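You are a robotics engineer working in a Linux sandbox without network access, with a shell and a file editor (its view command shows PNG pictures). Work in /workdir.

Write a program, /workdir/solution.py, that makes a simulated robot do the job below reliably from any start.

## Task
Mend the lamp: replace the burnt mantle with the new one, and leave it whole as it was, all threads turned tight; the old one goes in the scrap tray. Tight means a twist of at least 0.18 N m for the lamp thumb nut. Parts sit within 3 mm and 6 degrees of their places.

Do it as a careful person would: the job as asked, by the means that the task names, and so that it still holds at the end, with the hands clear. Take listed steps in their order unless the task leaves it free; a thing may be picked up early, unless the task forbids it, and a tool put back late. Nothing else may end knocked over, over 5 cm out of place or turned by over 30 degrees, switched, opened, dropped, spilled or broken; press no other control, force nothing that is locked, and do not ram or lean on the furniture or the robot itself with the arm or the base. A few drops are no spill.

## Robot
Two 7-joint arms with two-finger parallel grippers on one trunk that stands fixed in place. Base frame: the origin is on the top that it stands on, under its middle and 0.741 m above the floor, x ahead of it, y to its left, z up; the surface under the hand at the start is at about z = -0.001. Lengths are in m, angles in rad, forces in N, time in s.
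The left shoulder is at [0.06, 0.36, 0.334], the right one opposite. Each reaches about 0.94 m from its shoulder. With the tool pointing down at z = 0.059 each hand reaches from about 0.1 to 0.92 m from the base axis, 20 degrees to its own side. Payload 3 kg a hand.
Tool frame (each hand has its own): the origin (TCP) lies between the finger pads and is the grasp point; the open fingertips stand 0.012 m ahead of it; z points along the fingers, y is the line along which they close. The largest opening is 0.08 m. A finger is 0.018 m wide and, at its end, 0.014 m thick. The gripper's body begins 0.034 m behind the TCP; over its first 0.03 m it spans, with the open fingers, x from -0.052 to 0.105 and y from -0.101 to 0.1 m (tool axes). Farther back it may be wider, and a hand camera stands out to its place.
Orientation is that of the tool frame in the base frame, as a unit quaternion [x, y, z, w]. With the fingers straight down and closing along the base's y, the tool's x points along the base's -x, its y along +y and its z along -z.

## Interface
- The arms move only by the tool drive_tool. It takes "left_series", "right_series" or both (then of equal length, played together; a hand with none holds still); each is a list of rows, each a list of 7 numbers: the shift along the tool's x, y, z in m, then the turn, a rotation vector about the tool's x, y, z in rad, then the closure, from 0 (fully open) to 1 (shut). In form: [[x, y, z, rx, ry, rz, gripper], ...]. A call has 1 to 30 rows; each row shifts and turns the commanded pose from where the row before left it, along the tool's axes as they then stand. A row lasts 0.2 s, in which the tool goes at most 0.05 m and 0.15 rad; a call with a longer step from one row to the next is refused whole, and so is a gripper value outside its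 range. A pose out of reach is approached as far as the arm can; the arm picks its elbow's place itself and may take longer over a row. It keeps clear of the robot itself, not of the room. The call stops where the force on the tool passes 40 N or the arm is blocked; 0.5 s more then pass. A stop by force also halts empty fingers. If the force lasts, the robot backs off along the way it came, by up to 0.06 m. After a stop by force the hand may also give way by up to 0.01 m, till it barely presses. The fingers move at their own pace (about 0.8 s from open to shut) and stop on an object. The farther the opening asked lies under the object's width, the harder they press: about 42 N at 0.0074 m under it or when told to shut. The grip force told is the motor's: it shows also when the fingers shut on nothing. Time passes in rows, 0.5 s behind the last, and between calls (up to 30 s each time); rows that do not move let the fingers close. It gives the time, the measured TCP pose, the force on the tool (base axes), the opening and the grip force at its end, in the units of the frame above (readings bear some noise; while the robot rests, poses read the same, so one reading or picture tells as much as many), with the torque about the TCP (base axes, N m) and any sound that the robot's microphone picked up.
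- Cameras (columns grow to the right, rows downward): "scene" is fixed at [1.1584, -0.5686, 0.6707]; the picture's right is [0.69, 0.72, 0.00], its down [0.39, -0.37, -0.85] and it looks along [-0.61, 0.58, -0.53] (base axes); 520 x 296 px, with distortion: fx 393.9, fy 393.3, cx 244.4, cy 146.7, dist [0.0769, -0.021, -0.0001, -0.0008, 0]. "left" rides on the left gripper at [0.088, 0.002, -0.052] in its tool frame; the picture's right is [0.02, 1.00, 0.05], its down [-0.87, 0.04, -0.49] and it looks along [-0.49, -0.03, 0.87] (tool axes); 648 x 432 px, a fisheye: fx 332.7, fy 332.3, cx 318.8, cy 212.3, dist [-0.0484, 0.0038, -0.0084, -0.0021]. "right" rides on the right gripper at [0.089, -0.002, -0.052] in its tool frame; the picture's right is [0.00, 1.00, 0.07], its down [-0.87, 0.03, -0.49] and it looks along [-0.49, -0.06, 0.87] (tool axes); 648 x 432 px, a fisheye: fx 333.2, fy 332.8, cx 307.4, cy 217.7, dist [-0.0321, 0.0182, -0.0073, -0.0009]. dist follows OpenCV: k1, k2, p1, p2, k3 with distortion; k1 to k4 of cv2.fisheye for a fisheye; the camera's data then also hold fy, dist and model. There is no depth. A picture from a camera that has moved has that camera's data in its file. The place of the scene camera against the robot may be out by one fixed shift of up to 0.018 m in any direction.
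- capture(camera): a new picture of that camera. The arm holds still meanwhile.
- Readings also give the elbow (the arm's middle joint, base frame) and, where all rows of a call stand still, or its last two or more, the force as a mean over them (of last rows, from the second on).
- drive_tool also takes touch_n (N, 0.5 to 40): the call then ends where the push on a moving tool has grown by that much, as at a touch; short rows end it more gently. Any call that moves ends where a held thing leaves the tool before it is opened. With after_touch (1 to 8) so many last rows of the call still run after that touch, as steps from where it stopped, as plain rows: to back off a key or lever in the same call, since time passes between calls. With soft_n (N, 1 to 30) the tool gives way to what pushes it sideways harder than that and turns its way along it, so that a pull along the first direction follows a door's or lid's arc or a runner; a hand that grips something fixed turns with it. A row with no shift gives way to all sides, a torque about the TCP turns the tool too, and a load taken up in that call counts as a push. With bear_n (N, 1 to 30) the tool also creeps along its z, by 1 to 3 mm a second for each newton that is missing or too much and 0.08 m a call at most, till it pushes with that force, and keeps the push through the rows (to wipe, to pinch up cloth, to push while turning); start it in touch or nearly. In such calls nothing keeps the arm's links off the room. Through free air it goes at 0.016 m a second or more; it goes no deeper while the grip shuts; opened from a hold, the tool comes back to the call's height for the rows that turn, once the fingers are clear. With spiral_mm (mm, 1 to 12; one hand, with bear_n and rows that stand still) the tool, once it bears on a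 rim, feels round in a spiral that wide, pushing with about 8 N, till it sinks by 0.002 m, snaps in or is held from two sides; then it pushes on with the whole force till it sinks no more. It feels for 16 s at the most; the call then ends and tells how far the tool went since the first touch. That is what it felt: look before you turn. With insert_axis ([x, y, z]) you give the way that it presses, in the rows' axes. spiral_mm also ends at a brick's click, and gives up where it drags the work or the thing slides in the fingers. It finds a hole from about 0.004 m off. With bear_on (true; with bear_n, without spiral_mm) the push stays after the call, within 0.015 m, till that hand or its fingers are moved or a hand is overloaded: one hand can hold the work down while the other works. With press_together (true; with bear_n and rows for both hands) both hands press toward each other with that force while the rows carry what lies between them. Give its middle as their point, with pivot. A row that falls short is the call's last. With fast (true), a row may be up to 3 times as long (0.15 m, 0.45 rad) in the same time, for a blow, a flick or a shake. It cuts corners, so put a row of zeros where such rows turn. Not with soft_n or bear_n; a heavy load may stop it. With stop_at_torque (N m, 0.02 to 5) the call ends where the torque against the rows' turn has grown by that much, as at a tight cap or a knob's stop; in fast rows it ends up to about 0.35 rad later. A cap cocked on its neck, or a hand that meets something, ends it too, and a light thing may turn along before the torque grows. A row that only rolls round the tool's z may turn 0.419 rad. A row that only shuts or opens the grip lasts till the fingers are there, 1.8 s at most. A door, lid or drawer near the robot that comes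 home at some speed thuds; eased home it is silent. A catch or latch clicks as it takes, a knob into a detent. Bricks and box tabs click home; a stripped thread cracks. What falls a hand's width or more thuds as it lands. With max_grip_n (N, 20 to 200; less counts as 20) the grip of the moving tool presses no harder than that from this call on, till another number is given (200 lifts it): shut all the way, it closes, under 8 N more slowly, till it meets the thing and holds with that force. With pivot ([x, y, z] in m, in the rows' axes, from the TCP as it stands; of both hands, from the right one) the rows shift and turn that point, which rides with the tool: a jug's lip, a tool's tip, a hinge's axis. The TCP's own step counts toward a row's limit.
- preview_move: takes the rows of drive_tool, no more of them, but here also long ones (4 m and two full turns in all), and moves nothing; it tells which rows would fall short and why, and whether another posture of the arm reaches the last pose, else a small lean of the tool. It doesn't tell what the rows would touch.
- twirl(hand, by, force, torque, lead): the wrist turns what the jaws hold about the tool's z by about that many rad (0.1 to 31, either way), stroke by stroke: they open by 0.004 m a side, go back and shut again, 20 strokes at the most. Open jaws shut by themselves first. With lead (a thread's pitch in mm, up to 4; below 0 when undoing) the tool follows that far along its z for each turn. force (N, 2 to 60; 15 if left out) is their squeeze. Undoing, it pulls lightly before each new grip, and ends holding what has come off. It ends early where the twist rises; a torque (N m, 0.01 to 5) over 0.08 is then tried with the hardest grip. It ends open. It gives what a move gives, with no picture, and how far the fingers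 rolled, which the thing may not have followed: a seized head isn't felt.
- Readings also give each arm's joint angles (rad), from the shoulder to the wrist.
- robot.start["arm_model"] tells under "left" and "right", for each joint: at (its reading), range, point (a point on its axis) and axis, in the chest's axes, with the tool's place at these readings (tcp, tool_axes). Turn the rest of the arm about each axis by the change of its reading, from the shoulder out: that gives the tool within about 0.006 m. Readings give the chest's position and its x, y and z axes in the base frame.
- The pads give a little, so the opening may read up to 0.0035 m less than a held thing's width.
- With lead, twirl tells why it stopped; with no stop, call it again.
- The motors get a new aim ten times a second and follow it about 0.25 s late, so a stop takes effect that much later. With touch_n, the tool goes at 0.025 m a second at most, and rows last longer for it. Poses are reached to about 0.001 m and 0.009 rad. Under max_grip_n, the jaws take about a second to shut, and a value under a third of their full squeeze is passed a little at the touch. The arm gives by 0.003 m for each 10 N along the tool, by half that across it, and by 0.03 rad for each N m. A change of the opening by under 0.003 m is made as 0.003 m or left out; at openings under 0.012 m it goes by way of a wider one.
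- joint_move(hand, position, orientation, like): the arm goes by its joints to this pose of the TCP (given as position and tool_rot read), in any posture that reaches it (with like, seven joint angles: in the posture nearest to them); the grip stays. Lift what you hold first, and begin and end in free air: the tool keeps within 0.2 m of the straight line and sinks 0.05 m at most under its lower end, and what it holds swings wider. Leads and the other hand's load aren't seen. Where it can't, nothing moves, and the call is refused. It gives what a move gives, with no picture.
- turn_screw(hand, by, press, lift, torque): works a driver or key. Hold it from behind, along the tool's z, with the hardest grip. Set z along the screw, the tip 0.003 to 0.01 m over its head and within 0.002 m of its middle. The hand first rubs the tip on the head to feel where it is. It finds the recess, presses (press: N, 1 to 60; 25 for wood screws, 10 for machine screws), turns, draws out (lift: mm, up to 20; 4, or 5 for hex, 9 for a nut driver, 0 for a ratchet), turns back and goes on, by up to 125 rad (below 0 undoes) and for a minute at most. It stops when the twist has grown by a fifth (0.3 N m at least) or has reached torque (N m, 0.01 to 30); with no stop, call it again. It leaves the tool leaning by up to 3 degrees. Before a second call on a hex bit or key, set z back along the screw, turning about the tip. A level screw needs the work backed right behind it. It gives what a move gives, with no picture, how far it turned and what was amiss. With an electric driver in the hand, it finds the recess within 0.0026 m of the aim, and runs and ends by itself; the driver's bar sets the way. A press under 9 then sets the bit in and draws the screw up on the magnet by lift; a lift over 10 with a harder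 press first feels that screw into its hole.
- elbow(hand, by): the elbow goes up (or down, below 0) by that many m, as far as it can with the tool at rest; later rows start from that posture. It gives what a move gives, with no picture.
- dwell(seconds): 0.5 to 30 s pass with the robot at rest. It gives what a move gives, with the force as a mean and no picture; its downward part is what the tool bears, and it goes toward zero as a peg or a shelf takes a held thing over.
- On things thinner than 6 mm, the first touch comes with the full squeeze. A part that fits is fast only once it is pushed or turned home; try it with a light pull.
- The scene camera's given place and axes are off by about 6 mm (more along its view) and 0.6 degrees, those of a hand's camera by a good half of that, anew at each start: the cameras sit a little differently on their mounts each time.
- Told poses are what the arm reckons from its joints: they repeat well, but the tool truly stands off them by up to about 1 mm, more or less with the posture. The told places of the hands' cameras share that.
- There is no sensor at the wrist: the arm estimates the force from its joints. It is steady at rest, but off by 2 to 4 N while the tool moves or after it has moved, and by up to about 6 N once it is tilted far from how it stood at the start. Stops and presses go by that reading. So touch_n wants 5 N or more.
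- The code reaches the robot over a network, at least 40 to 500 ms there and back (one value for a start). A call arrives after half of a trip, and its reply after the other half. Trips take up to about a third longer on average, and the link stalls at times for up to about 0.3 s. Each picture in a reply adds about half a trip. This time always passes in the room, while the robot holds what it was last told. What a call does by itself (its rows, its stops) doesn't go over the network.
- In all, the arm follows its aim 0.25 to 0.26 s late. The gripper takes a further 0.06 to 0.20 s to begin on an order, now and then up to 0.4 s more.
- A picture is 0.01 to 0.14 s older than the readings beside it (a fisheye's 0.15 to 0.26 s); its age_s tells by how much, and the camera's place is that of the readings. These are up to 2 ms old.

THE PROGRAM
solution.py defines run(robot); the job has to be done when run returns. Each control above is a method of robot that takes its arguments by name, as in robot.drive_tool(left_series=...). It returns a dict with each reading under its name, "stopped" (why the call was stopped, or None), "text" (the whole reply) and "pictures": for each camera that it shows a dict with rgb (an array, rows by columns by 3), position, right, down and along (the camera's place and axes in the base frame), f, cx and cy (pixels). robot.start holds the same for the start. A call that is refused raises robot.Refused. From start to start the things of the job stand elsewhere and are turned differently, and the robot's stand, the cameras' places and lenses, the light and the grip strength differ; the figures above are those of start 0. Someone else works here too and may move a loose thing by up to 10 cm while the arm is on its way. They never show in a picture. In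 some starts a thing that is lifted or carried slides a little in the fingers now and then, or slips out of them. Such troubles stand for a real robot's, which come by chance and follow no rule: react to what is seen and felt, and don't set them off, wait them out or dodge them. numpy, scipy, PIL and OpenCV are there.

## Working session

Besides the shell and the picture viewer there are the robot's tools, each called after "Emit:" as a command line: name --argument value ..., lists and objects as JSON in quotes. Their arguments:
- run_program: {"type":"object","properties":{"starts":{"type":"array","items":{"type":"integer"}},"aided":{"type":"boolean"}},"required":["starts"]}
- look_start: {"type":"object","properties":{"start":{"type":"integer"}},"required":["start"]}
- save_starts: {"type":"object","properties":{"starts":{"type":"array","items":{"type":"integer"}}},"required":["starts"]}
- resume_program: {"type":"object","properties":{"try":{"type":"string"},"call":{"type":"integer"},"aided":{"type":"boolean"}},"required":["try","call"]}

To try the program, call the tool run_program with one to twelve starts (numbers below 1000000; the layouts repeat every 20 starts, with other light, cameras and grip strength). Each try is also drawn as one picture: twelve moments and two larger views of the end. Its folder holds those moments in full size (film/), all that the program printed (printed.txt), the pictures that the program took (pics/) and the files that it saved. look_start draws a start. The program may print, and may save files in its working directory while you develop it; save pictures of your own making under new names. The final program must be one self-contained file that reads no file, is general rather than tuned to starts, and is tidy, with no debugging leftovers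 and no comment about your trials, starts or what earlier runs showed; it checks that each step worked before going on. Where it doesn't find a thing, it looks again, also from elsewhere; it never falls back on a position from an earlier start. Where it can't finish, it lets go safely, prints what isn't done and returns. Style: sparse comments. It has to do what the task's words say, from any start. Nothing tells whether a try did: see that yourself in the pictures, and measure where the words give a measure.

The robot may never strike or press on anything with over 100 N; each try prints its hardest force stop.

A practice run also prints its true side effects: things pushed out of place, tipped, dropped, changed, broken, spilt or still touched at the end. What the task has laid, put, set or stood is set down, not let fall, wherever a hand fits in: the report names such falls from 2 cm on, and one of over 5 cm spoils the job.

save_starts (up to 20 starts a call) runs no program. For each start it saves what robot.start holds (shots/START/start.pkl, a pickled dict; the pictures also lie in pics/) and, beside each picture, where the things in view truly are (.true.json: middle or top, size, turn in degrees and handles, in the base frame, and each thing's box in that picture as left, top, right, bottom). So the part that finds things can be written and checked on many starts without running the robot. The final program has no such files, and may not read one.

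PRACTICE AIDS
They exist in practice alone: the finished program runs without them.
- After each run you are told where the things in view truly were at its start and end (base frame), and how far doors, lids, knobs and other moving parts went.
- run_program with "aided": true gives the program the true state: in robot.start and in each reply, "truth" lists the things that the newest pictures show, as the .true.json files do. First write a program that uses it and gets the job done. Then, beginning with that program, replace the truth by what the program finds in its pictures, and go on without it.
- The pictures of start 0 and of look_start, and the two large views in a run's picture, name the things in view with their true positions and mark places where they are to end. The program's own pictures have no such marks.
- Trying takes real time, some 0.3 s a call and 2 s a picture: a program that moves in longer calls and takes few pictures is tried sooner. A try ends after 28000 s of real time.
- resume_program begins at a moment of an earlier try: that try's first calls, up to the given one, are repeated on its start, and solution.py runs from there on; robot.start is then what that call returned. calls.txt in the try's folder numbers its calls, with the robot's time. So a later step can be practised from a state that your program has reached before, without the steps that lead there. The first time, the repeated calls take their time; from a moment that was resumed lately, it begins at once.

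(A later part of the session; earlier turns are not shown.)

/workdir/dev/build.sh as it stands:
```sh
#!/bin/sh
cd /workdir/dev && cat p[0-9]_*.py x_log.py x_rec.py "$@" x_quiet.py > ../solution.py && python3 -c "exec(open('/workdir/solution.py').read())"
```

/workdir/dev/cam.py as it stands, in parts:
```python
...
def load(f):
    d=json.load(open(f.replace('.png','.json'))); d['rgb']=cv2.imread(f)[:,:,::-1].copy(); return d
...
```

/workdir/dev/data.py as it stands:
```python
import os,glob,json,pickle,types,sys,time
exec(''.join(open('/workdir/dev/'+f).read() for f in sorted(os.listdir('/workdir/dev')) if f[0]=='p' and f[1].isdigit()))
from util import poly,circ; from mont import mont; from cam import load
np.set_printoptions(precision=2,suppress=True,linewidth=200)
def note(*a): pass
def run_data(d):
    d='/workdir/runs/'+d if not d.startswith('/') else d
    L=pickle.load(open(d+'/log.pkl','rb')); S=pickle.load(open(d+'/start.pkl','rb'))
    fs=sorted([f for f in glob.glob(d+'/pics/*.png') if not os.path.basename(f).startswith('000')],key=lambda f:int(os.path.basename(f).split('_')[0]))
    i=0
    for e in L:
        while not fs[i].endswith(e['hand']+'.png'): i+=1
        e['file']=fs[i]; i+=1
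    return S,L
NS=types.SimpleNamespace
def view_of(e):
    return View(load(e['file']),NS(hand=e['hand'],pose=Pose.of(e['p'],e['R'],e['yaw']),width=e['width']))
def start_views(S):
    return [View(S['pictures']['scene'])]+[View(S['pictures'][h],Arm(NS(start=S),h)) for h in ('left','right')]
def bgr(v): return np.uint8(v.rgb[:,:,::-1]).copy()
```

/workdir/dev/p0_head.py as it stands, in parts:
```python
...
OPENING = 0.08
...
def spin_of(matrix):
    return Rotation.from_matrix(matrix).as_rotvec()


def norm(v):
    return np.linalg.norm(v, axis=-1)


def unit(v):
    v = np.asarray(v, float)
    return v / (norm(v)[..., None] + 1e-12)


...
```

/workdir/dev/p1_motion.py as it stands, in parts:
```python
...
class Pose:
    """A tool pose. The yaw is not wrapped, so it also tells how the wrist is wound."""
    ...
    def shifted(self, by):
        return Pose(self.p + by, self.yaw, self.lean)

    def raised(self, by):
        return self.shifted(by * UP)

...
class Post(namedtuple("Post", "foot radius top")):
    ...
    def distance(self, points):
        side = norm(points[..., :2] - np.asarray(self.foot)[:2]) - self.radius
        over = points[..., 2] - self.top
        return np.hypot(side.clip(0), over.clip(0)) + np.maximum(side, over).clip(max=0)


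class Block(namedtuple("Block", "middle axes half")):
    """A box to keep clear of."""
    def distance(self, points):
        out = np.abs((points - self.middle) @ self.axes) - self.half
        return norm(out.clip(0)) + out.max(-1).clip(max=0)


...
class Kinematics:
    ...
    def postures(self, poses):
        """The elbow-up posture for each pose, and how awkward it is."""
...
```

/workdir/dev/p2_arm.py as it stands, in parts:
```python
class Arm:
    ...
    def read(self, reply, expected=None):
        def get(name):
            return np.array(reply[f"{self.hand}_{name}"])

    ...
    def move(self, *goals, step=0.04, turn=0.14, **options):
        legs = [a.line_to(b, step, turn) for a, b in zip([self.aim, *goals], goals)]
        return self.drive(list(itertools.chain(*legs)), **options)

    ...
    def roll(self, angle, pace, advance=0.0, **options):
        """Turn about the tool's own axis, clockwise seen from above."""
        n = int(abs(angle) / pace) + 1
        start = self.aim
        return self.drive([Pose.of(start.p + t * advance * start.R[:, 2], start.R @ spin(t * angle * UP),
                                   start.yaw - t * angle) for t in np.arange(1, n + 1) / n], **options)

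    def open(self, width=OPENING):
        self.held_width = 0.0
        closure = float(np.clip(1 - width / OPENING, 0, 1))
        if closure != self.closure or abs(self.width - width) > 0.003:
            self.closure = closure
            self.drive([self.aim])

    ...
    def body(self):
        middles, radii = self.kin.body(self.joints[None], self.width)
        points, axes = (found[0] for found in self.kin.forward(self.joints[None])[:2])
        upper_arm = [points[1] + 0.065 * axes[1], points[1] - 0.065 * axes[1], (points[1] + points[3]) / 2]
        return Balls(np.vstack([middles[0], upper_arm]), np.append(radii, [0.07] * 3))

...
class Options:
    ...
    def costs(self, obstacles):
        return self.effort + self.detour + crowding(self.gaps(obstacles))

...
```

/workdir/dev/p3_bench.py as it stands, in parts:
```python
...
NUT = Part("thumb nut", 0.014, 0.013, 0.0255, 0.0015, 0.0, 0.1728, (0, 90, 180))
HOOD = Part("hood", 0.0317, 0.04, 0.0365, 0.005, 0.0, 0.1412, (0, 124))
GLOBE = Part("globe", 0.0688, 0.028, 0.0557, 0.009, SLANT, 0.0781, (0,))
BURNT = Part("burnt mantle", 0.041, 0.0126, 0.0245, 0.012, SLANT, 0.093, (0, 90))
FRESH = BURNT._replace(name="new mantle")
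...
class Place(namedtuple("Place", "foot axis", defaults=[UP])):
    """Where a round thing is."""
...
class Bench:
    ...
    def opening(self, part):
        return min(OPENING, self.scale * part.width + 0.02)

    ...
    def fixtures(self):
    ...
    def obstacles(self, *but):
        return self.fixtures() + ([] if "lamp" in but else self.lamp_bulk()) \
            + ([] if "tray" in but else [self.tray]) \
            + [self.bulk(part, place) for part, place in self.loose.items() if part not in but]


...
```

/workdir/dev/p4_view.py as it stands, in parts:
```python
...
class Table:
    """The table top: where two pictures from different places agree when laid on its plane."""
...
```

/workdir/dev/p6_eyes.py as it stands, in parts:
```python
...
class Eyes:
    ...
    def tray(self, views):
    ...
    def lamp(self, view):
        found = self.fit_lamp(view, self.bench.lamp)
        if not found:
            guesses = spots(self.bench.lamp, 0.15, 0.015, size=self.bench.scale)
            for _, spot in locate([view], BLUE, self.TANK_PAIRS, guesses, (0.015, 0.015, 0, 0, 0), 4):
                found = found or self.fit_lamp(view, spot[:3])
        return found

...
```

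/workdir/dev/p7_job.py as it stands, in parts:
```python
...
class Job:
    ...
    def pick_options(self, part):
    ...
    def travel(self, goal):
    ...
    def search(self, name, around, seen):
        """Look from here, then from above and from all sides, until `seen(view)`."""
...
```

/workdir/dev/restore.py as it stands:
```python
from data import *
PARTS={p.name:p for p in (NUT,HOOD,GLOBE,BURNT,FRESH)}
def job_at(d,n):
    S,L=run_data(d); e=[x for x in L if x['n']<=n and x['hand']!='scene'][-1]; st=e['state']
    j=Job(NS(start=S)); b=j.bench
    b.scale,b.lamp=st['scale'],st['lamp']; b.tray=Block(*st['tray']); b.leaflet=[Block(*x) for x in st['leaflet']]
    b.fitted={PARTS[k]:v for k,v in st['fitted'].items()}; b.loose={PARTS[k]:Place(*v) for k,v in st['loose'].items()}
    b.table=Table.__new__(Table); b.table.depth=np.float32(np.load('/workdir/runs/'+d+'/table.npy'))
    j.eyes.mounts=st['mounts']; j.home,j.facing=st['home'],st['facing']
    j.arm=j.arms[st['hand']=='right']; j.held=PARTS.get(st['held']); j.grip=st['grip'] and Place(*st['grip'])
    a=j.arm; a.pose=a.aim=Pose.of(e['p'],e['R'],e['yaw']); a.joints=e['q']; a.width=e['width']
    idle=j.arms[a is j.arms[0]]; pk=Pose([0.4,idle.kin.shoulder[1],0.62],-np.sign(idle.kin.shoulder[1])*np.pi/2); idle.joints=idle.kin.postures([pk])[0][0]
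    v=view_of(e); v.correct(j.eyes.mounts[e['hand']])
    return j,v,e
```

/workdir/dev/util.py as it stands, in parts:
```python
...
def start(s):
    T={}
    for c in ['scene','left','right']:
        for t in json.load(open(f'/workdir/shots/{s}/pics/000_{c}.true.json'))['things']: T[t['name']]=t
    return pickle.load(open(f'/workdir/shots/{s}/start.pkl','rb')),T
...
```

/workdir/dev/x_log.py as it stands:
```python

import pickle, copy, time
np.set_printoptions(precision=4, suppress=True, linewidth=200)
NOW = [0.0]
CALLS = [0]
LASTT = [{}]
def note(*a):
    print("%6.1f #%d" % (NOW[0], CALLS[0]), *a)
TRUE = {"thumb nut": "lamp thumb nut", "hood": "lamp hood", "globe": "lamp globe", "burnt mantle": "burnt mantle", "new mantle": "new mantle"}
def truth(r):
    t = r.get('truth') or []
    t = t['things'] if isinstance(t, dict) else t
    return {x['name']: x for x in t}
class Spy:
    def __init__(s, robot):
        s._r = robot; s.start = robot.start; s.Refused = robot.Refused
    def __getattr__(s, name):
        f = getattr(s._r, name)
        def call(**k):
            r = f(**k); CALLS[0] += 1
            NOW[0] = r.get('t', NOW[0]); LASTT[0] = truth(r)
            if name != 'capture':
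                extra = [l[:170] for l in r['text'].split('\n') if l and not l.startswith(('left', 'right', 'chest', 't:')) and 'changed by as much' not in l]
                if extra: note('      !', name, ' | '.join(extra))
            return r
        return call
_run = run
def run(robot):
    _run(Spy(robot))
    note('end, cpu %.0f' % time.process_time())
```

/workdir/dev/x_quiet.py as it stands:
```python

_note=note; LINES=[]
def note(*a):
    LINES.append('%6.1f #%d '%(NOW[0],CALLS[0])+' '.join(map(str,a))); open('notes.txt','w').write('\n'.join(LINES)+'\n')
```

View /workdir/runs/019_start219/film.png

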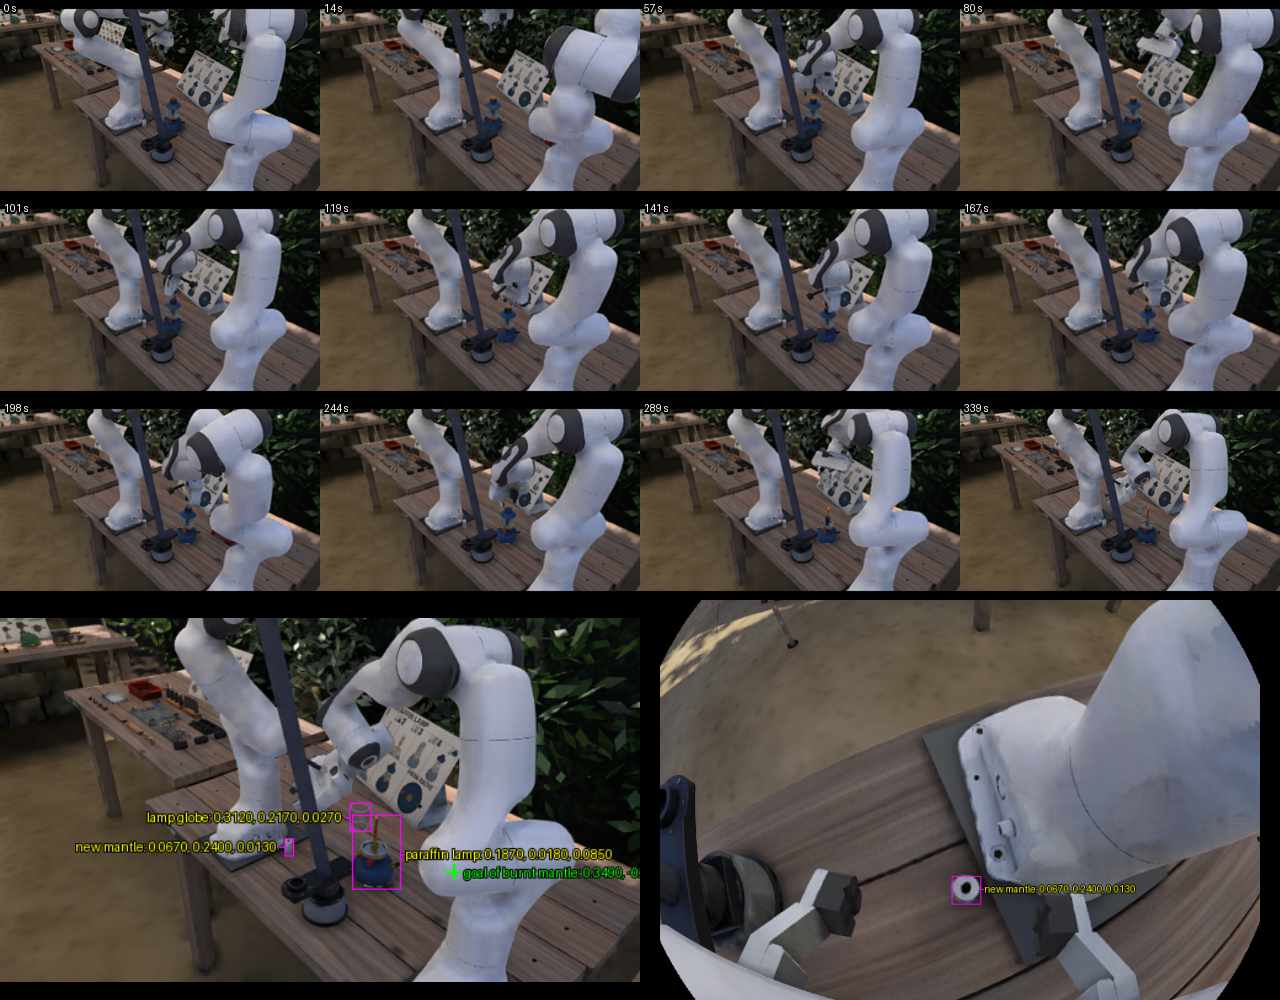

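```bash
cd /workdir/runs && grep -m1 "part new" 01[89]_*/notes.txt | cut -c1-150; for d in 013_start119 014_start139; do echo $d; cut -c1-130 $d/notes.txt | grep -E "plan|travel \[ ?0.0[5-9]" ; done; cd ../dev; cat > /tmp/a.py <<'E'
from restore import *
j,v,e=job_at('019_start219',186); a=j.arm; b=j.bench
b.loose[BURNT]=Place(b.tray.middle)
o=j.pick_options(FRESH); obs=j.obstacles(FRESH); c=o.costs(obs)
for i in np.argsort(c)[:8]:
    g=np.array([(ob.distance(o.middles[i])-o.radii).min() for ob in obs]); k=np.argsort(g)[:4]
    print(o.poses[i].p,'%.2f'%o.poses[i].yaw,o.poses[i].lean,'%.1f %.1f'%(c[i],o.effort[i]),[(int(x),int((obs[x].distance(o.middles[i])-o.radii).min(0).argmin()),round(1e3*g[x])) for x in k])
print([type(x).__name__ for x in obs])
E
./py /tmp/a.py
```

```text
018_start200/notes.txt:  16.1 #11    part new mantle 0.69 [ 0.6335 -0.0971 -0.0055] [0. 0. 1.]
018_start201/notes.txt:  13.7 #11    part new mantle 0.50 [ 0.596  -0.0266  0.0017] [0. 0. 1.]
018_start202/notes.txt:  12.7 #11    part new mantle 0.63 [ 0.7303 -0.014  -0.0067] [0. 0. 1.]
019_start203/notes.txt:  12.5 #11    part new mantle 0.62 [ 0.6132  0.0696 -0.0056] [0. 0. 1.]
019_start204/notes.txt:  13.2 #11    part new mantle 0.54 [ 0.3357 -0.0736 -0.0031] [0. 0. 1.]
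019_start205/notes.txt:  12.1 #11    part new mantle 0.77 [ 0.4808 -0.2377  0.0004] [0. 0. 1.]
019_start206/notes.txt:  13.7 #11    part new mantle 0.64 [ 0.6553 -0.0375 -0.0075] [0. 0. 1.]
019_start207/notes.txt:  13.3 #11    part new mantle 0.67 [ 0.6265  0.1087 -0.0013] [0. 0. 1.]
019_start208/notes.txt:  29.8 #15    part new mantle 0.55 [ 0.5494 -0.083  -0.0052] [0. 0. 1.]
019_start209/notes.txt:  13.2 #11    part new mantle 0.61 [ 0.6791  0.1356 -0.0068] [0. 0. 1.]
019_start210/notes.txt:  16.2 #11    part new mantle 0.61 [ 0.3015  0.142  -0.0056] [0. 0. 1.]
019_start211/notes.txt:  14.2 #11    part new mantle 0.45 [ 0.5494 -0.039   0.0114] [-0.4467 -0.8947  0.    ]
019_start217/notes.txt:  14.7 #11    part new mantle 0.73 [ 0.4612 -0.1785 -0.0083] [0. 0. 1.]
019_start218/notes.txt:  13.0 #11    part new mantle 0.64 [ 0.2473 -0.1926 -0.007 ] [0. 0. 1.]
019_start219/notes.txt:  13.4 #11    part new mantle 0.51 [ 0.067   0.2362 -0.0078] [0. 0. 1.]
013_start119
  13.0 #8 plan left [0.052 0.03  0.   ] 52.6 128.4
  13.0 #8 plan left [0.06 0.   0.  ] 52.6 19.5
  13.0 #8 plan left [-0.   -0.06  0.  ] 52.7 2.8
  13.0 #8 plan right [-0.03  -0.052  0.   ] 43.5 66.1
  13.0 #8 plan right [-0.   -0.06  0.  ] 43.5 10.1
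  13.0 #8 plan right [-0.   -0.11  0.  ] 44.0 3.6
014_start139
  10.5 #8 plan left [0.06 0.   0.  ] 18.0 18.8
  10.5 #8 plan left [ 0.052 -0.03   0.   ] 18.1 2.7
  10.5 #8 plan left [-0.   -0.06  0.  ] 18.1 2.7
  10.5 #8 plan right [-0.   -0.11  0.  ] 19.7 0.4
  10.5 #8 plan right [ 0.0953 -0.055   0.    ] 19.7 0.1
  10.5 #8 plan right [0.1386 0.08   0.    ] 20.2 0.2
[0.07 0.23 0.02] -0.49 [0.   0.98 0.  ] 8.6 3.5 [(11, 4, 11), (9, 4, 13), (8, 4, 30), (20, 29, 31)]
[0.07 0.24 0.02] -0.34 [0.   0.98 0.  ] 13.3 3.5 [(9, 18, 6), (11, 4, 11), (8, 18, 18), (20, 29, 26)]
[0.07 0.24 0.02] 1.91 [ 0.   -0.39  0.  ] 22.9 19.8 [(11, 0, 17), (3, 31, 25), (9, 22, 25), (8, 22, 32)]
[0.07 0.24 0.02] 2.21 [ 0.   -0.39  0.  ] 22.9 19.0 [(11, 0, 13), (9, 0, 23), (20, 29, 26), (8, 22, 33)]
[0.07 0.24 0.02] 2.06 [ 0.   -0.39  0.  ] 23.0 19.5 [(11, 0, 15), (9, 22, 26), (20, 25, 32), (8, 22, 33)]
[0.07 0.24 0.02] 2.36 [ 0.   -0.39  0.  ] 23.5 18.5 [(20, 29, 11), (11, 0, 12), (9, 0, 19), (8, 6, 31)]
[0.07 0.24 0.02] 1.76 [ 0.   -0.39  0.  ] 31.3 19.9 [(3, 31, 5), (11, 0, 19), (9, 22, 25), (2, 28, 29)]
[0.07 0.24 0.02] 2.51 [ 0.   -0.39  0.  ] 35.4 18.2 [(20, 29, 2), (9, 6, 9), (11, 0, 12), (8, 6, 18)]
['Block', 'Block', 'Post', 'Block', 'Post', 'Post', 'Post', 'Block', 'Post', 'Post', 'Post', 'Block', 'Post', 'Post', 'Post', 'Block', 'Balls', 'Balls', 'Balls', 'Balls', 'Balls']
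```

```bash
cd /workdir/dev && cat > mk_resume.py <<'E'
# usage: mk_resume.py run n body.py   (state of the last capture with index <= n; body defines pre(job, robot) -> first step index or None)
import sys,pickle,base64,zlib,numpy as np,os
d='/workdir/runs/'+sys.argv[1]; n=int(sys.argv[2])
L=pickle.load(open(d+'/log.pkl','rb')); S=pickle.load(open(d+'/start.pkl','rb'))
e=[x for x in L if x['n']<=n and x['hand']!='scene'][-1]
blob=base64.b64encode(zlib.compress(pickle.dumps((e['state'],{k:S[k] for k in ('arm_model','chest position','chest axes')},np.uint8(np.load(d+'/table.npy').clip(0,255)))))).decode()
open('/workdir/dev/x_res.py','w').write('''
import base64, zlib
ST, S0, TB = pickle.loads(zlib.decompress(base64.b64decode(%r)))
PARTS = {p.name: p for p in (NUT, HOOD, GLOBE, BURNT, FRESH)}
%s
_init2 = Job.__init__; _steps = Job.steps
def init2(j, robot):
    robot.start = {**S0, **robot.start}
    _init2(j, robot); b = j.bench; st = ST; j._robot = robot
    b.scale, b.lamp = st['scale'], st['lamp']; b.tray = Block(*st['tray']); b.leaflet = [Block(*x) for x in st['leaflet']]
    b.fitted = {PARTS[k]: v for k, v in st['fitted'].items()}; b.loose = {PARTS[k]: Place(*v) for k, v in st['loose'].items()}
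    b.table = Table.__new__(Table); b.table.depth = np.float32(TB)
    j.eyes.mounts = st['mounts']; j.home, j.facing = st['home'], st['facing']
    j.arm = j.arms[st['hand'] == 'right']; j.held = PARTS.get(st['held']); j.grip = st['grip'] and Place(*st['grip'])
    j.arm.closure = 1.0 if j.held else float(np.clip(1 - j.arm.width / OPENING, 0, 1))
    if j.held: j.arm.held_width = j.arm.width
def steps(j):
    k = pre(j, j._robot)
    if k is None: j.withdraw = lambda: None
    return [] if k is None else _steps(j)[k]
Job.__init__ = init2; Job.steps = steps
''' % (blob, open(sys.argv[3]).read()))
os.system('/workdir/dev/build.sh x_res.py'); print('state of', e['n'], e['tag'])
E
cat > /tmp/body.py <<'E'
def pre(j, robot):
    a=j.arm; note(a.pose.p,a.pose.yaw,a.pose.lean,a.joints)
    def pv(poses):
        rows=[[*(x.R.T@(y.p-x.p)).tolist(),*spin_of(x.R.T@y.R).tolist(),a.closure] for x,y in zip([a.aim,*poses],poses)]
        r=robot._r.preview_move(right_series=rows); return r
    r=pv([a.aim.raised(.01)]); note(list(r.keys()), r['text'], r.get('stopped'))
    o=j.pick_options(FRESH); c=o.costs(j.obstacles(FRESH))
    for i in np.argsort(c)[:14]:
        g=o.poses[i]; note(g.p,g.yaw,g.lean,c[i], pv([g.raised(h) for h in (.2,.15,.1,.05,0)])['text'])
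E
./py mk_resume.py 019_start219 186 /tmp/body.py; sed -n 184,200p ../runs/019_start219/calls.txt
```

```text
state of 185 find
184 326.4 s drive_tool
185 326.9 s capture
186 329.8 s joint_move
187 332.2 s drive_tool
188 333.2 s drive_tool
189 334.3 s drive_tool
190 335.3 s drive_tool
191 336.4 s drive_tool
192 337.6 s drive_tool
193 339.3 s drive_tool
```

Emit:
resume_program --try "019_start219" --call 187

```text
start 219: the program ran to its end; ended at 335 s after 15 calls; force stops 0; side effects: none; picture: runs/020_start219/film.png
truly, at the start (base frame, m): paraffin lamp middle [0.188, 0.129, 0.085], turned -62.0 degrees; new mantle middle [0.067, 0.24, 0.013], turned 2.0 degrees; lamp globe middle [0.184, 0.137, 0.106], turned -62.0 degrees; lamp hood middle [0.184, 0.137, 0.151], turned -62.0 degrees; lamp thumb nut middle [0.184, 0.137, 0.175], turned -73.0 degrees; burnt mantle middle [0.184, 0.137, 0.107], turned -62.0 degrees; scrap top [0.349, -0.1, -0.004], turned -92.0 degrees; leaflet middle [0.572, 0.272, 0.122], turned -104.0 degrees; scrap tray middle [0.349, -0.1, 0.006], turned -92.0 degrees
truly, at the end (base frame, m): paraffin lamp middle [0.187, 0.018, 0.085], turned -63.0 degrees; new mantle middle [0.067, 0.24, 0.013], turned 2.0 degrees; lamp globe middle [0.312, 0.217, 0.027], turned -86.0 degrees; lamp hood middle [0.512, -0.251, 0.009], turned 162.0 degrees; lamp thumb nut middle [0.538, -0.108, 0.0], turned -148.0 degrees; burnt mantle middle [0.358, -0.102, 0.017], turned -98.0 degrees; scrap top [0.349, -0.1, -0.004], turned -92.0 degrees; scrap tray middle [0.349, -0.1, 0.006], turned -92.0 degrees
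```

```bash
cd /workdir/runs && cat 020_start219/printed.txt; cut -c1-520 020_start219/notes.txt
```

```text
   0.0 #0 [0.0828 0.2198 0.0937] -0.49104203871324636 [0.     0.9863 0.    ] [1.124 0.538 0.22  2.117 1.391 0.857 0.623]
   0.0 #0 ['stopped', 'text', 'every row is in reach', 'pictures'] every row is in reach None
   0.0 #0 [0.0692 0.235  0.023 ] -0.49322026902699023 [0.     0.9817 0.    ] 8.588092916327463 right hand would fall short: row 1, 2, 3, 4, 5 (row 1: the arm would meet the robot's body; short by 0.13 m and 0.0 rad; no clear posture reaches the last pose from here)
   0.0 #0 [0.0694 0.2353 0.023 ] -0.34322026902699077 [0.     0.9817 0.    ] 13.234786634732526 right hand would fall short: row 1, 2, 3, 4, 5 (row 1: the arm would meet the robot's body; short by 0.13 m and 0.157 rad; no clear posture reaches the last pose from here)
   0.0 #0 [0.0674 0.2351 0.0241] 1.9067797309730083 [ 0.     -0.3927  0.    ] 22.881948476930784 right hand would fall short: row 1, 2, 3, 4, 5 (row 1: the arm would meet the robot's body; short by 0.132 m and 2.566 rad; no clear posture reaches the last pose from here; it does with the tool turned by [0.244, 0.087, 0.0] rad about the base axes)
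   0.0 #0 [0.0677 0.2352 0.0241] 2.2067797309730084 [ 0.     -0.3927  0.    ] 22.94077949302523 right hand would fall short: row 1, 2, 3, 4, 5 (row 1: the arm would meet the robot's body; short by 0.132 m and 2.793 rad; no clear posture reaches the last pose from here; it does with the tool turned by [0.209, 0.157, 0.0] rad about the base axes)
   0.0 #0 [0.0676 0.2351 0.0241] 2.056779730973008 [ 0.     -0.3927  0.    ] 22.97667744101551 right hand would fall short: row 1, 2, 3, 4, 5 (row 1: the arm would meet the robot's body; short by 0.132 m and 2.67 rad; no clear posture reaches the last pose from here; it does with the tool turned by [0.227, 0.122, 0.0] rad about the base axes)
   0.0 #0 [0.0679 0.2353 0.0241] 2.356779730973008 [ 0.     -0.3927  0.    ] 23.500478786927 right hand would fall short: row 1, 2, 3, 4, 5 (row 1: the arm would meet the robot's body; short by 0.132 m and 2.915 rad; no clear posture reaches the last pose from here)
   0.0 #0 [0.0673 0.235  0.0241] 1.7567797309730084 [ 0.     -0.3927  0.    ] 31.31538967351547 right hand would fall short: row 1, 2, 3, 4, 5 (row 1: the arm would meet the robot's body; short by 0.132 m and 2.461 rad; no clear posture reaches the last pose from here; it does with the tool turned by [0.262, 0.052, 0.0] rad about the base axes)
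   0.0 #0 [0.068  0.2355 0.0241] 2.506779730973008 [ 0.     -0.3927  0.    ] 35.2802309287252 right hand would fall short: row 1, 2, 3, 4, 5 (row 1: the arm would meet the robot's body; short by 0.132 m and 3.019 rad; no clear posture reaches the last pose from here)
   0.0 #0 [0.0654 0.2343 0.023 ] 4.006779730973007 [0.     0.9817 0.    ] 36.0256898942405 right hand would fall short: row 1, 2, 3, 4, 5 (row 1: the arm would meet the other arm; short by 0.056 m and 0.768 rad; no clear posture reaches the last pose from here)
   0.0 #0 [0.0689 0.2351 0.0235] -0.49322026902699023 [0.     0.7854 0.    ] 37.667586624931914 right hand would fall short: row 1, 2, 3, 4, 5 (row 1: the arm would meet the robot's body; short by 0.13 m and 0.209 rad; no clear posture reaches the last pose from here)
   0.0 #0 [0.0681 0.2356 0.0241] -0.49322026902699023 [0.     0.3927 0.    ] 41.18019233297001 right hand would fall short: row 1, 2, 3, 4, 5 (row 1: the arm would meet the robot's body; short by 0.131 m and 0.593 rad; no clear posture reaches the last pose from here)
   0.0 #0 [0.0695 0.2357 0.023 ] -0.1932202690269904 [0.     0.9817 0.    ] 43.330408125399344 right hand would fall short: row 1, 2, 3, 4, 5 (row 1: the arm would meet the robot's body; short by 0.131 m and 0.297 rad; no clear posture reaches the last pose from here)
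   0.0 #0 [0.0678 0.2347 0.0239] 5.206779730973007 [0.    0.589 0.   ] 46.01873329451475 right hand would fall short: row 1, 2, 3, 4, 5 (row 1: the arm would meet the robot's body; short by 0.13 m and 0.681 rad; no clear posture reaches the last pose from here; it does with the tool turned by [0.454, 0.244, 0.0] rad about the base axes)
   0.0 #0 [0.0657 0.2345 0.0235] 4.006779730973007 [0.     0.7854 0.    ] 50.031120752855664 right hand would fall short: row 1, 2, 3, 4, 5 (row 1: the arm would meet the other arm; short by 0.064 m and 0.89 rad; no clear posture reaches the last pose from here; it does with the tool turned by [0.244, 0.279, 0.367] rad about the base axes)
   0.0 #0 end, cpu 1
```

```bash
cd /workdir/dev && cat > /tmp/body.py <<'E'
def pre(j, robot):
    a=j.arm; out=[]
    a.open(j.bench.opening(FRESH))
    j.travel(Pose([0.3,0.1,0.35],1.5))
    def pv(a,poses):
        rows=[[*(x.R.T@(y.p-x.p)).tolist(),*spin_of(x.R.T@y.R).tolist(),j.arm.closure] for x,y in zip([a.aim,*poses],poses)]
        return robot._r.preview_move(**{a.hand+'_series':rows})['text']
    P=np.array([0.067,0.238,0.023])
    for yaw in np.arange(-0.8,5.3,0.3):
        for lean in (-0.8,-0.4,0,0.4,0.8,1.1):
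            g=Pose(P,yaw,lean); mid=Pose([0.25,0.15,0.3],(yaw+1.5)/2)
            out.append((a.hand,P,yaw,lean,pv(a,[mid,Pose([0.25,0.15,0.2],yaw,lean),g.shifted([.1,-.03,0.02]),g])))
            pickle.dump(out,open('pv.pkl','wb'))
E
./py mk_resume.py 019_start219 185 /tmp/body.py
```

```text
state of 185 find
```

Emit:
resume_program --try "019_start219" --call 184

```text
start 219: the program ran to its end; ended at 348 s after 128 calls; force stops 0; side effects: none; picture: runs/021_start219/film.png
truly, at the start (base frame, m): paraffin lamp middle [0.188, 0.129, 0.085], turned -62.0 degrees; new mantle middle [0.067, 0.24, 0.013], turned 2.0 degrees; lamp globe middle [0.184, 0.137, 0.106], turned -62.0 degrees; lamp hood middle [0.184, 0.137, 0.151], turned -62.0 degrees; lamp thumb nut middle [0.184, 0.137, 0.175], turned -73.0 degrees; burnt mantle middle [0.184, 0.137, 0.107], turned -62.0 degrees; scrap top [0.349, -0.1, -0.004], turned -92.0 degrees; leaflet middle [0.572, 0.272, 0.122], turned -104.0 degrees; scrap tray middle [0.349, -0.1, 0.006], turned -92.0 degrees
truly, at the end (base frame, m): paraffin lamp middle [0.187, 0.018, 0.085], turned -63.0 degrees; new mantle middle [0.067, 0.24, 0.013], turned 2.0 degrees; lamp globe middle [0.312, 0.217, 0.027], turned -86.0 degrees; lamp hood middle [0.512, -0.251, 0.009], turned 162.0 degrees; lamp thumb nut middle [0.538, -0.108, 0.0], turned -148.0 degrees; burnt mantle middle [0.358, -0.102, 0.017], turned -98.0 degrees; scrap top [0.349, -0.1, -0.004], turned -92.0 degrees; scrap tray middle [0.349, -0.1, 0.006], turned -92.0 degrees; leaflet middle [0.572, 0.272, 0.122], turned -104.0 degrees
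```

```bash
cd /workdir/dev && cat ../runs/021_start219/printed.txt; cat > /tmp/a.py <<'E'
from restore import *
import re
j,v,e=job_at('019_start219',186); a=j.arm; b=j.bench
obs=j.obstacles(FRESH)
for h,P,yaw,lean,t in pickle.load(open('/workdir/runs/021_start219/pv.pkl','rb')):
    q,eff=a.kin.postures([Pose(P,yaw,lean)]); m,r=a.kin.body(q,b.opening(FRESH))
    G=lambda ks: np.min([obs[k].distance(m[0])-r for k in ks],0)
    gm,gb,go=G([2,3]),G([8,9,10]),G([len(obs)-1])
    if min(gm.min(),gb.min(),go.min())<-0.012 and 'no clear' in t: continue
    t=t.replace('right hand would fall short: ','').replace('the arm would meet ','').replace('no clear posture reaches the last pose from here','NO').replace(' rad about the base axes','').replace('it does with the tool turned by','')
    print('%.1f %.1f e%.0f'%(yaw,lean,eff[0]),*['%d(%d)'%(1e3*g.min(),g.argmin()) for g in (gm,gb,go)],t[:130])
E
./py /tmp/a.py
```

```text
-0.8 0.4 e1 63(28) 5(20) 25(29) row 4 (row 4: the robot's body; short by 0.097 m and 0.0 rad; NO)
-0.8 0.8 e0 74(7) 16(4) 16(29) row 4 (row 4: the robot's body; short by 0.032 m and 0.0 rad; NO;  [0.367, 0.367, 0.0])
-0.8 1.1 e0 68(7) 16(4) 89(29) row 4 (row 4: the robot's body; short by 0.004 m and 0.0 rad; NO;  [0.157, -0.175, -0.471])
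-0.5 0.4 e0 77(32) -2(18) 10(29) row 4 (row 4: the robot's body; short by 0.084 m and 0.0 rad; NO)
-0.5 0.8 e0 87(7) 9(4) 12(29) row 4 (row 4: the robot's body; short by 0.027 m and 0.0 rad; NO)
-0.5 1.1 e0 87(6) 9(4) 75(30) row 4 (row 4: the robot's body; short by 0.032 m and 0.0 rad; NO)
-0.2 1.1 e0 105(6) -7(18) 56(30) row 4 (row 4: the robot's body; short by 0.044 m and 0.0 rad; NO)
0.7 -0.8 e186 0(33) -4(18) 68(28) row 3, 4 (row 3: the robot's body; short by 0.023 m and 0.0 rad; NO)
0.7 -0.4 e1 -11(30) -10(18) 39(25) row 3, 4 (row 3: the robot's body; short by 0.034 m and 0.0 rad; NO)
1.3 -0.8 e68 -71(29) 29(18) 141(24) row 3, 4 (row 3: the robot's body; short by 0.023 m and 0.0 rad; another posture of the arm reaches the last pose)
1.6 -0.8 e120 -61(29) 46(22) 142(25) row 4 (row 4: the robot's body; short by 0.006 m and 0.0 rad; another posture of the arm reaches the last pose)
1.6 -0.4 e2 -4(31) 22(22) 53(25) row 4 (row 4: the robot's body; short by 0.032 m and 0.0 rad; NO;  [0.175, 0.175, 0.07])
1.9 -0.8 e29 -35(29) 30(0) 141(24) every row is in reach
1.9 -0.4 e2 28(28) 22(22) 52(25) row 4 (row 4: the robot's body; short by 0.028 m and 0.0 rad; NO;  [0.244, 0.087, 0.0])
2.2 -0.8 e5 55(28) 20(0) 34(29) every row is in reach
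2.2 -0.4 e1 48(28) 20(0) 49(25) row 4 (row 4: the robot's body; short by 0.034 m and 0.0 rad; NO;  [0.209, 0.157, 0.0])
2.5 -0.8 e0 79(19) 12(0) 14(29) row 4 (row 4: the robot's body; short by 0.019 m and 0.0 rad; NO)
2.5 -0.4 e1 73(32) 7(6) 18(29) row 4 (row 4: the robot's body; short by 0.034 m and 0.0 rad; NO)
2.8 -0.8 e0 94(18) -3(6) 9(29) row 4 (row 4: the robot's body; short by 0.041 m and 0.0 rad; NO)
2.8 -0.4 e0 81(32) -9(6) 3(29) row 4 (row 4: the robot's body; short by 0.058 m and 0.0 rad; NO)
4.9 1.1 e326 -86(29) 43(20) 192(34) row 3, 4 (row 3: joint 6, 7 at its end (1 is at the shoulder); short by 0.173 m and 0.0 rad; another posture of the arm reaches th
5.2 0.4 e6 13(29) -9(20) 51(25) row 4 (row 4: the robot's body; short by 0.097 m and 0.0 rad; NO)
5.2 1.1 e144 -31(29) 34(20) 168(20) every row is in reach
```

```bash
cd /workdir/dev && cat > /tmp/a.py <<'E'
from restore import *
import re
j,v,e=job_at('019_start219',186); a=j.arm; b=j.bench
D=[]
for h,P,yaw,lean,t in pickle.load(open('/workdir/runs/021_start219/pv.pkl','rb')):
    m=re.search(r"\(row 4: the arm would meet (.*?); short by ([\d.]+) m",t)
    if m: D.append((Pose(P+float(m.group(2))*unit([.1,-.03,.02]),yaw,lean),m.group(1)))
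    m=re.search(r"\(row 3: the arm would meet (.*?); short by ([\d.]+) m",t)
    if m: g=P+[.1,-.03,.02]; D.append((Pose(g+float(m.group(2))*unit([.25,.15,.2]-g),yaw,lean),m.group(1)))
D.append((Pose([0.0828,0.2198,0.0937],-0.491,0.9863),'actual'))
for p,why in D:
    q,eff=a.kin.postures([p]); m,r=a.kin.body(q,b.opening(FRESH)); m=m[0]
    if eff[0]>12: continue
    g=norm(m[:,:2]-[0.06,0.36])-r; g[:6]=1; k=np.argsort(g)[:3]; gm=b.fixtures()[3].distance(m)-r
    print('%.1f %.1f'%(p.yaw,p.lean[1]),p.p,why[4:],*['%d(%d z%d)'%(1e3*g[i],i,1e3*m[i,2]) for i in k],' mast %d(%d)'%(1e3*gm.min(),gm.argmin()))
E
./py /tmp/a.py
```

```text
-0.8 0.4 [0.16 0.21 0.04] robot's body 98(20 z126) 141(29 z266) 143(21 z127)  mast 113(28)
-0.8 0.8 [0.1  0.23 0.03] robot's body 96(20 z131) 134(21 z117) 135(16 z67)  mast 105(7)
-0.8 1.1 [0.07 0.24 0.02] robot's body 110(20 z128) 120(18 z48) 122(16 z48)  mast 100(26)
-0.5 0.0 [0.18 0.2  0.07] robot's body 105(20 z124) 141(21 z139) 149(25 z309)  mast 83(31)
-0.5 0.4 [0.15 0.21 0.04] robot's body 100(20 z124) 133(29 z268) 137(21 z124)  mast 123(35)
-0.5 0.8 [0.09 0.23 0.03] robot's body 99(20 z130) 107(18 z66) 113(16 z66)  mast 115(35)
-0.5 1.1 [0.1  0.23 0.03] robot's body 121(18 z53) 122(20 z134) 126(16 z53)  mast 128(6)
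-0.2 -0.4 [0.22 0.17 0.14] other arm 128(25 z358) 136(27 z252) 139(24 z312)  mast 72(30)
-0.2 0.0 [0.15 0.21 0.04] robot's body 102(27 z164) 102(19 z124) 102(18 z94)  mast 67(31)
-0.2 0.4 [0.13 0.22 0.04] robot's body 105(18 z87) 110(20 z122) 116(19 z114)  mast 116(35)
-0.2 0.8 [0.12 0.22 0.03] robot's body 107(18 z71) 117(20 z136) 118(16 z71)  mast 130(35)
-0.2 1.1 [0.11 0.23 0.03] robot's body 106(18 z56) 117(16 z56) 127(20 z136)  mast 142(35)
0.1 -0.4 [0.19 0.19 0.09] other arm 107(27 z208) 108(19 z171) 115(18 z144)  mast 60(30)
0.1 0.0 [0.17 0.2  0.05] robot's body 105(19 z138) 105(18 z108) 110(27 z178)  mast 79(31)
0.1 0.4 [0.16 0.21 0.04] robot's body 106(18 z91) 115(19 z119) 123(29 z275)  mast 124(35)
0.1 0.8 [0.15 0.21 0.04] robot's body 107(18 z76) 124(16 z76) 126(19 z97)  mast 138(35)
0.1 1.1 [0.14 0.22 0.04] robot's body 107(18 z61) 123(16 z61) 130(19 z75)  mast 148(35)
0.4 -0.4 [0.19 0.19 0.09] robot's body 102(19 z163) 104(18 z135) 111(27 z200)  mast 67(29)
0.4 0.0 [0.18 0.2  0.07] robot's body 104(19 z158) 104(18 z128) 113(27 z198)  mast 85(31)
0.4 0.4 [0.18 0.2  0.06] robot's body 106(18 z112) 112(19 z139) 127(29 z295)  mast 131(35)
0.4 0.8 [0.17 0.21 0.04] robot's body 106(18 z81) 120(19 z102) 128(16 z81)  mast 138(35)
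0.4 1.1 [0.16 0.21 0.04] robot's body 106(18 z67) 125(19 z80) 127(16 z67)  mast 143(35)
0.7 -0.4 [0.18 0.2  0.07] robot's body 103(18 z122) 106(19 z149) 122(27 z186)  mast 73(29)
0.7 0.0 [0.19 0.2  0.08] robot's body 103(19 z162) 103(18 z132) 114(27 z202)  mast 86(31)
0.7 0.4 [0.18 0.2  0.08] robot's body 102(18 z126) 103(19 z154) 117(27 z190)  mast 130(35)
0.7 0.8 [0.18 0.2  0.07] robot's body 102(18 z110) 109(19 z131) 122(29 z293)  mast 131(35)
0.7 1.1 [0.18 0.2  0.07] robot's body 103(18 z94) 113(19 z108) 129(16 z94)  mast 131(35)
1.0 -0.8 [0.1  0.23 0.03] robot's body 107(18 z67) 114(16 z67) 126(22 z96)  mast -62(33)
1.0 -0.4 [0.17 0.21 0.04] robot's body 105(18 z93) 113(19 z121) 125(16 z93)  mast 27(30)
1.0 0.0 [0.18 0.2  0.07] robot's body 104(19 z151) 104(18 z121) 112(27 z191)  mast 82(31)
1.0 0.4 [0.19 0.19 0.09] robot's body 101(19 z164) 105(18 z136) 108(27 z200)  mast 126(35)
1.0 0.8 [0.2  0.19 0.1 ] robot's body 96(29 z312) 103(19 z156) 106(18 z135)  mast 121(35)
1.0 1.1 [0.2  0.19 0.1 ] robot's body 103(19 z137) 105(18 z123) 114(29 z283)  mast 111(35)
1.3 -0.4 [0.1  0.23 0.03] robot's body 106(22 z98) 113(18 z80) 115(16 z80)  mast -15(31)
1.3 0.0 [0.13 0.22 0.04] other arm 94(27 z161) 96(19 z121) 96(18 z91)  mast 59(31)
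1.3 0.4 [0.19 0.19 0.08] robot's body 99(27 z197) 103(29 z308) 104(19 z160)  mast 116(35)
1.3 0.8 [0.2  0.18 0.11] robot's body 63(29 z317) 98(27 z196) 101(30 z359)  mast 105(35)
1.3 1.1 [0.21 0.18 0.12] robot's body 60(29 z291) 75(30 z321) 98(27 z175)  mast 88(35)
1.6 -0.4 [0.1  0.23 0.03] robot's body 103(22 z97) 129(14 z79) 130(16 z79)  mast 2(29)
1.6 0.0 [0.13 0.22 0.04] other arm 103(22 z95) 106(25 z275) 106(24 z225)  mast 57(31)
1.6 0.4 [0.17 0.21 0.05] robot's body 69(25 z267) 80(24 z221) 83(27 z161)  mast 91(35)
1.6 0.8 [0.24 0.15 0.19] other arm 82(29 z383) 130(25 z357) 133(30 z417)  mast 120(35)
1.9 -0.4 [0.09 0.23 0.03] robot's body 101(22 z97) 131(12 z78) 131(10 z78)  mast 36(29)
1.9 0.0 [0.13 0.22 0.04] other arm 98(22 z95) 104(25 z275) 104(24 z225)  mast 56(31)
1.9 0.4 [0.2  0.19 0.1 ] other arm 85(25 z322) 102(24 z276) 120(29 z314)  mast 104(31)
2.2 -0.4 [0.1  0.23 0.03] robot's body 104(22 z98) 126(8 z80) 127(10 z80)  mast 63(28)
2.2 0.0 [0.13 0.22 0.04] other arm 99(22 z95) 106(25 z275) 106(24 z225)  mast 57(31)
2.2 0.4 [0.22 0.17 0.14] other arm 99(25 z359) 119(24 z313) 147(23 z258)  mast 93(31)
2.5 -0.8 [0.08 0.23 0.03] robot's body 111(6 z64) 115(8 z64) 120(22 z93)  mast 110(19)
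2.5 -0.4 [0.1  0.23 0.03] robot's body 106(22 z98) 107(6 z80) 110(8 z80)  mast 88(28)
2.5 0.0 [0.13 0.22 0.04] other arm 102(22 z95) 104(25 z275) 104(24 z225)  mast 56(31)
2.5 0.4 [0.22 0.17 0.15] other arm 111(25 z373) 129(24 z327) 157(23 z271)  mast 84(31)
2.8 -0.8 [0.11 0.23 0.03] robot's body 106(6 z69) 115(8 z69) 127(7 z89)  mast 123(35)
2.8 -0.4 [0.12 0.22 0.03] robot's body 105(6 z84) 113(8 z84) 116(7 z112)  mast 111(35)
2.8 0.0 [0.15 0.21 0.04] robot's body 107(26 z164) 110(7 z124) 110(6 z94)  mast 65(31)
2.8 0.4 [0.22 0.17 0.15] other arm 123(25 z367) 137(24 z321) 146(26 z261)  mast 76(30)
3.1 -0.8 [0.13 0.22 0.04] robot's body 108(6 z74) 122(8 z74) 128(7 z95)  mast 136(35)
3.1 -0.4 [0.15 0.21 0.04] robot's body 107(6 z89) 117(7 z117) 121(8 z89)  mast 121(35)
3.1 0.0 [0.17 0.21 0.04] robot's body 107(7 z127) 107(6 z97) 109(26 z167)  mast 76(31)
3.1 0.4 [0.21 0.18 0.12] other arm 123(26 z235) 130(7 z198) 132(25 z341)  mast 67(30)
3.1 0.8 [0.24 0.16 0.18] other arm 132(26 z265) 142(25 z345) 146(7 z237)  mast 62(29)
3.4 -0.8 [0.16 0.21 0.04] robot's body 107(6 z79) 123(7 z100) 126(8 z79)  mast 139(35)
3.4 -0.4 [0.17 0.21 0.05] robot's body 107(6 z99) 115(7 z127) 126(29 z283)  mast 129(35)
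3.4 0.0 [0.18 0.2  0.07] robot's body 107(7 z154) 107(6 z124) 114(26 z194)  mast 83(31)
3.4 0.4 [0.19 0.19 0.09] robot's body 101(7 z164) 106(26 z201) 106(6 z136)  mast 62(29)
3.4 0.8 [0.19 0.19 0.09] robot's body 98(7 z153) 104(6 z132) 106(26 z181)  mast 48(29)
3.4 1.1 [0.2  0.19 0.1 ] robot's body 97(7 z135) 102(6 z121) 109(26 z153)  mast 16(29)
3.7 -0.8 [0.18 0.2  0.06] robot's body 106(6 z102) 116(7 z123) 130(8 z102)  mast 137(35)
3.7 -0.4 [0.18 0.2  0.07] robot's body 104(6 z122) 108(7 z149) 124(26 z186)  mast 132(35)
3.7 0.0 [0.18 0.2  0.07] robot's body 101(7 z159) 101(6 z129) 112(26 z199)  mast 85(31)
3.7 0.4 [0.18 0.2  0.07] robot's body 100(6 z125) 101(7 z153) 114(26 z190)  mast 70(29)
3.7 0.8 [0.18 0.2  0.07] robot's body 101(6 z111) 106(7 z132) 127(26 z160)  mast 48(25)
3.7 1.1 [0.18 0.2  0.07] robot's body 102(6 z96) 111(7 z110) 128(8 z96)  mast 14(25)
4.0 -0.8 [0.19 0.19 0.08] robot's body 100(6 z119) 101(7 z140) 106(29 z299)  mast 124(35)
4.0 -0.4 [0.19 0.19 0.08] other arm 100(7 z159) 102(6 z131) 111(26 z195)  mast 128(35)
4.0 0.0 [0.18 0.2  0.07] robot's body 104(7 z159) 104(6 z129) 114(26 z199)  mast 85(31)
4.0 0.4 [0.18 0.2  0.06] robot's body 105(6 z112) 112(7 z139) 128(26 z176)  mast 60(29)
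4.0 0.8 [0.16 0.21 0.04] robot's body 104(6 z80) 120(7 z101) 125(8 z80)  mast -63(33)
4.0 1.1 [0.18 0.2  0.06] robot's body 120(6 z84) 139(7 z98) 142(8 z84)  mast -13(25)
4.3 -0.8 [0.2  0.19 0.1 ] other arm 77(29 z314) 99(7 z161) 103(26 z188)  mast 112(35)
4.3 -0.4 [0.19 0.19 0.09] robot's body 104(7 z167) 105(26 z204) 109(29 z317)  mast 123(35)
4.3 0.0 [0.17 0.2  0.05] robot's body 106(7 z138) 106(6 z108) 111(26 z178)  mast 79(31)
4.3 0.4 [0.12 0.22 0.03] robot's body 99(20 z119) 103(6 z84) 112(8 z84)  mast -6(30)
4.6 -0.8 [0.22 0.17 0.14] other arm 65(29 z342) 110(26 z228) 111(30 z381)  mast 108(35)
4.6 -0.4 [0.19 0.2  0.08] robot's body 97(26 z192) 99(29 z300) 101(25 z298)  mast 109(35)
4.6 0.0 [0.16 0.21 0.04] robot's body 100(20 z95) 113(26 z165) 116(7 z125)  mast 69(31)
4.6 0.4 [0.14 0.22 0.04] robot's body 102(20 z123) 132(6 z88) 136(21 z123)  mast 11(29)
4.9 -0.8 [0.24 0.15 0.19] other arm 77(29 z375) 104(25 z356) 122(24 z321)  mast 115(35)
4.9 -0.4 [0.19 0.19 0.09] robot's body 84(25 z308) 98(24 z262) 109(20 z103)  mast 108(35)
4.9 0.0 [0.18 0.2  0.07] robot's body 106(20 z122) 141(21 z137) 148(25 z307)  mast 83(31)
4.9 0.4 [0.16 0.21 0.04] robot's body 101(20 z126) 143(21 z126) 161(8 z91)  mast 38(29)
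5.2 -0.4 [0.21 0.18 0.13] other arm 94(25 z346) 112(24 z300) 115(20 z140)  mast 99(31)
5.2 0.8 [0.1  0.23 0.03] robot's body 94(20 z132) 136(21 z117) 149(14 z67)  mast 36(29)
-0.5 1.0 [0.08 0.22 0.09] al 112(18 z124) 119(20 z199) 120(16 z124)  mast 106(6)
```

```bash
cd /workdir/dev && cat > /tmp/body.py <<'E'
def pre(j, robot):
    a=j.arm; b=j.bench
    a.open(j.bench.opening(FRESH))
    j.travel(Pose([0.38,0.06,0.12],0.2,0.9))
    for lean in (0.9,1.05,1.2,1.35):
        a.go(Pose([0.38,0.06,0.06],0.2,lean))
        a.move(Pose([0.38,0.06,0.0],0.2,lean),step=0.002,touch_n=7)
        note(lean,a.pose.p[2]-b.lamp[2],a.force)
        a.go(a.aim.raised(0.03))
    j.travel(Pose([0.45,-0.05,0.3],0.5))
    for i in range(3):
        a.roll(a.aim.yaw-3.95,0.41); a.move(a.aim.raised(.01),a.aim,step=0.002); note(a.joints)
        if i<2: a.roll(5,0.41); note(a.joints)
    for i in range(2):
        p=a.pose
        r=robot.elbow(hand=a.hand,by=0.3); a.read(r); note(a.joints,a.pose.p-p.p,a.pose.yaw-p.yaw)
    note(a.kin.postures([a.pose]))
E
./py mk_resume.py 019_start219 185 /tmp/body.py
```

```text
state of 185 find
```

Emit:
resume_program --try "019_start219" --call 184

```text
start 219: the program crashed; ended at 327 s after 1 calls; force stops 0; side effects: none; picture: runs/022_start219/film.png
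truly, at the start (base frame, m): paraffin lamp middle [0.188, 0.129, 0.085], turned -62.0 degrees; new mantle middle [0.067, 0.24, 0.013], turned 2.0 degrees; lamp globe middle [0.184, 0.137, 0.106], turned -62.0 degrees; lamp hood middle [0.184, 0.137, 0.151], turned -62.0 degrees; lamp thumb nut middle [0.184, 0.137, 0.175], turned -73.0 degrees; burnt mantle middle [0.184, 0.137, 0.107], turned -62.0 degrees; scrap top [0.349, -0.1, -0.004], turned -92.0 degrees; leaflet middle [0.572, 0.272, 0.122], turned -104.0 degrees; scrap tray middle [0.349, -0.1, 0.006], turned -92.0 degrees
truly, at the end (base frame, m): paraffin lamp middle [0.187, 0.018, 0.085], turned -63.0 degrees; new mantle middle [0.067, 0.24, 0.013], turned 2.0 degrees; lamp globe middle [0.312, 0.217, 0.027], turned -86.0 degrees; lamp hood middle [0.512, -0.251, 0.009], turned 162.0 degrees; lamp thumb nut middle [0.538, -0.108, 0.0], turned -148.0 degrees; burnt mantle middle [0.358, -0.102, 0.017], turned -98.0 degrees; scrap top [0.349, -0.1, -0.004], turned -92.0 degrees; scrap tray middle [0.349, -0.1, 0.006], turned -92.0 degrees; leaflet middle [0.572, 0.272, 0.122], turned -104.0 degrees
Traceback (most recent call last):
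  File "solution.py", line 1657, in run
    _run(Spy(robot))
    ~~~~^^^^^^^^^^^^
  File "solution.py", line 1619, in run
    steps = job.steps()
  File "solution.py", line 1715, in steps
    k = pre(j, j._robot)
  File "solution.py", line 1688, in pre
    j.travel(Pose([0.38,0.06,0.12],0.2,0.9))
    ~~~~~~~~^^^^^^^^^^^^^^^^^^^^^^^^^^^^^^^^
  File "solution.py", line 1216, in travel
    raise Failed("there is no clear way for the arm")
<run_path>.Failed: there is no clear way for the arm
```

```bash
cd /workdir/dev && cat ../runs/022_start219/printed.txt ../runs/022_start219/notes.txt | cut -c1-220
```

```text
Traceback (most recent call last):
  File "solution.py", line 1657, in run
    _run(Spy(robot))
    ~~~~^^^^^^^^^^^^
  File "solution.py", line 1619, in run
    steps = job.steps()
  File "solution.py", line 1715, in steps
    k = pre(j, j._robot)
  File "solution.py", line 1688, in pre
    j.travel(Pose([0.38,0.06,0.12],0.2,0.9))
    ~~~~~~~~^^^^^^^^^^^^^^^^^^^^^^^^^^^^^^^^
  File "solution.py", line 1216, in travel
    raise Failed("there is no clear way for the arm")
<run_path>.Failed: there is no clear way for the arm
 327.3 #1 travel [0.38 0.06 0.12] yaw 0.20 [0.  0.9 0. ] gap -0.028 2
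```

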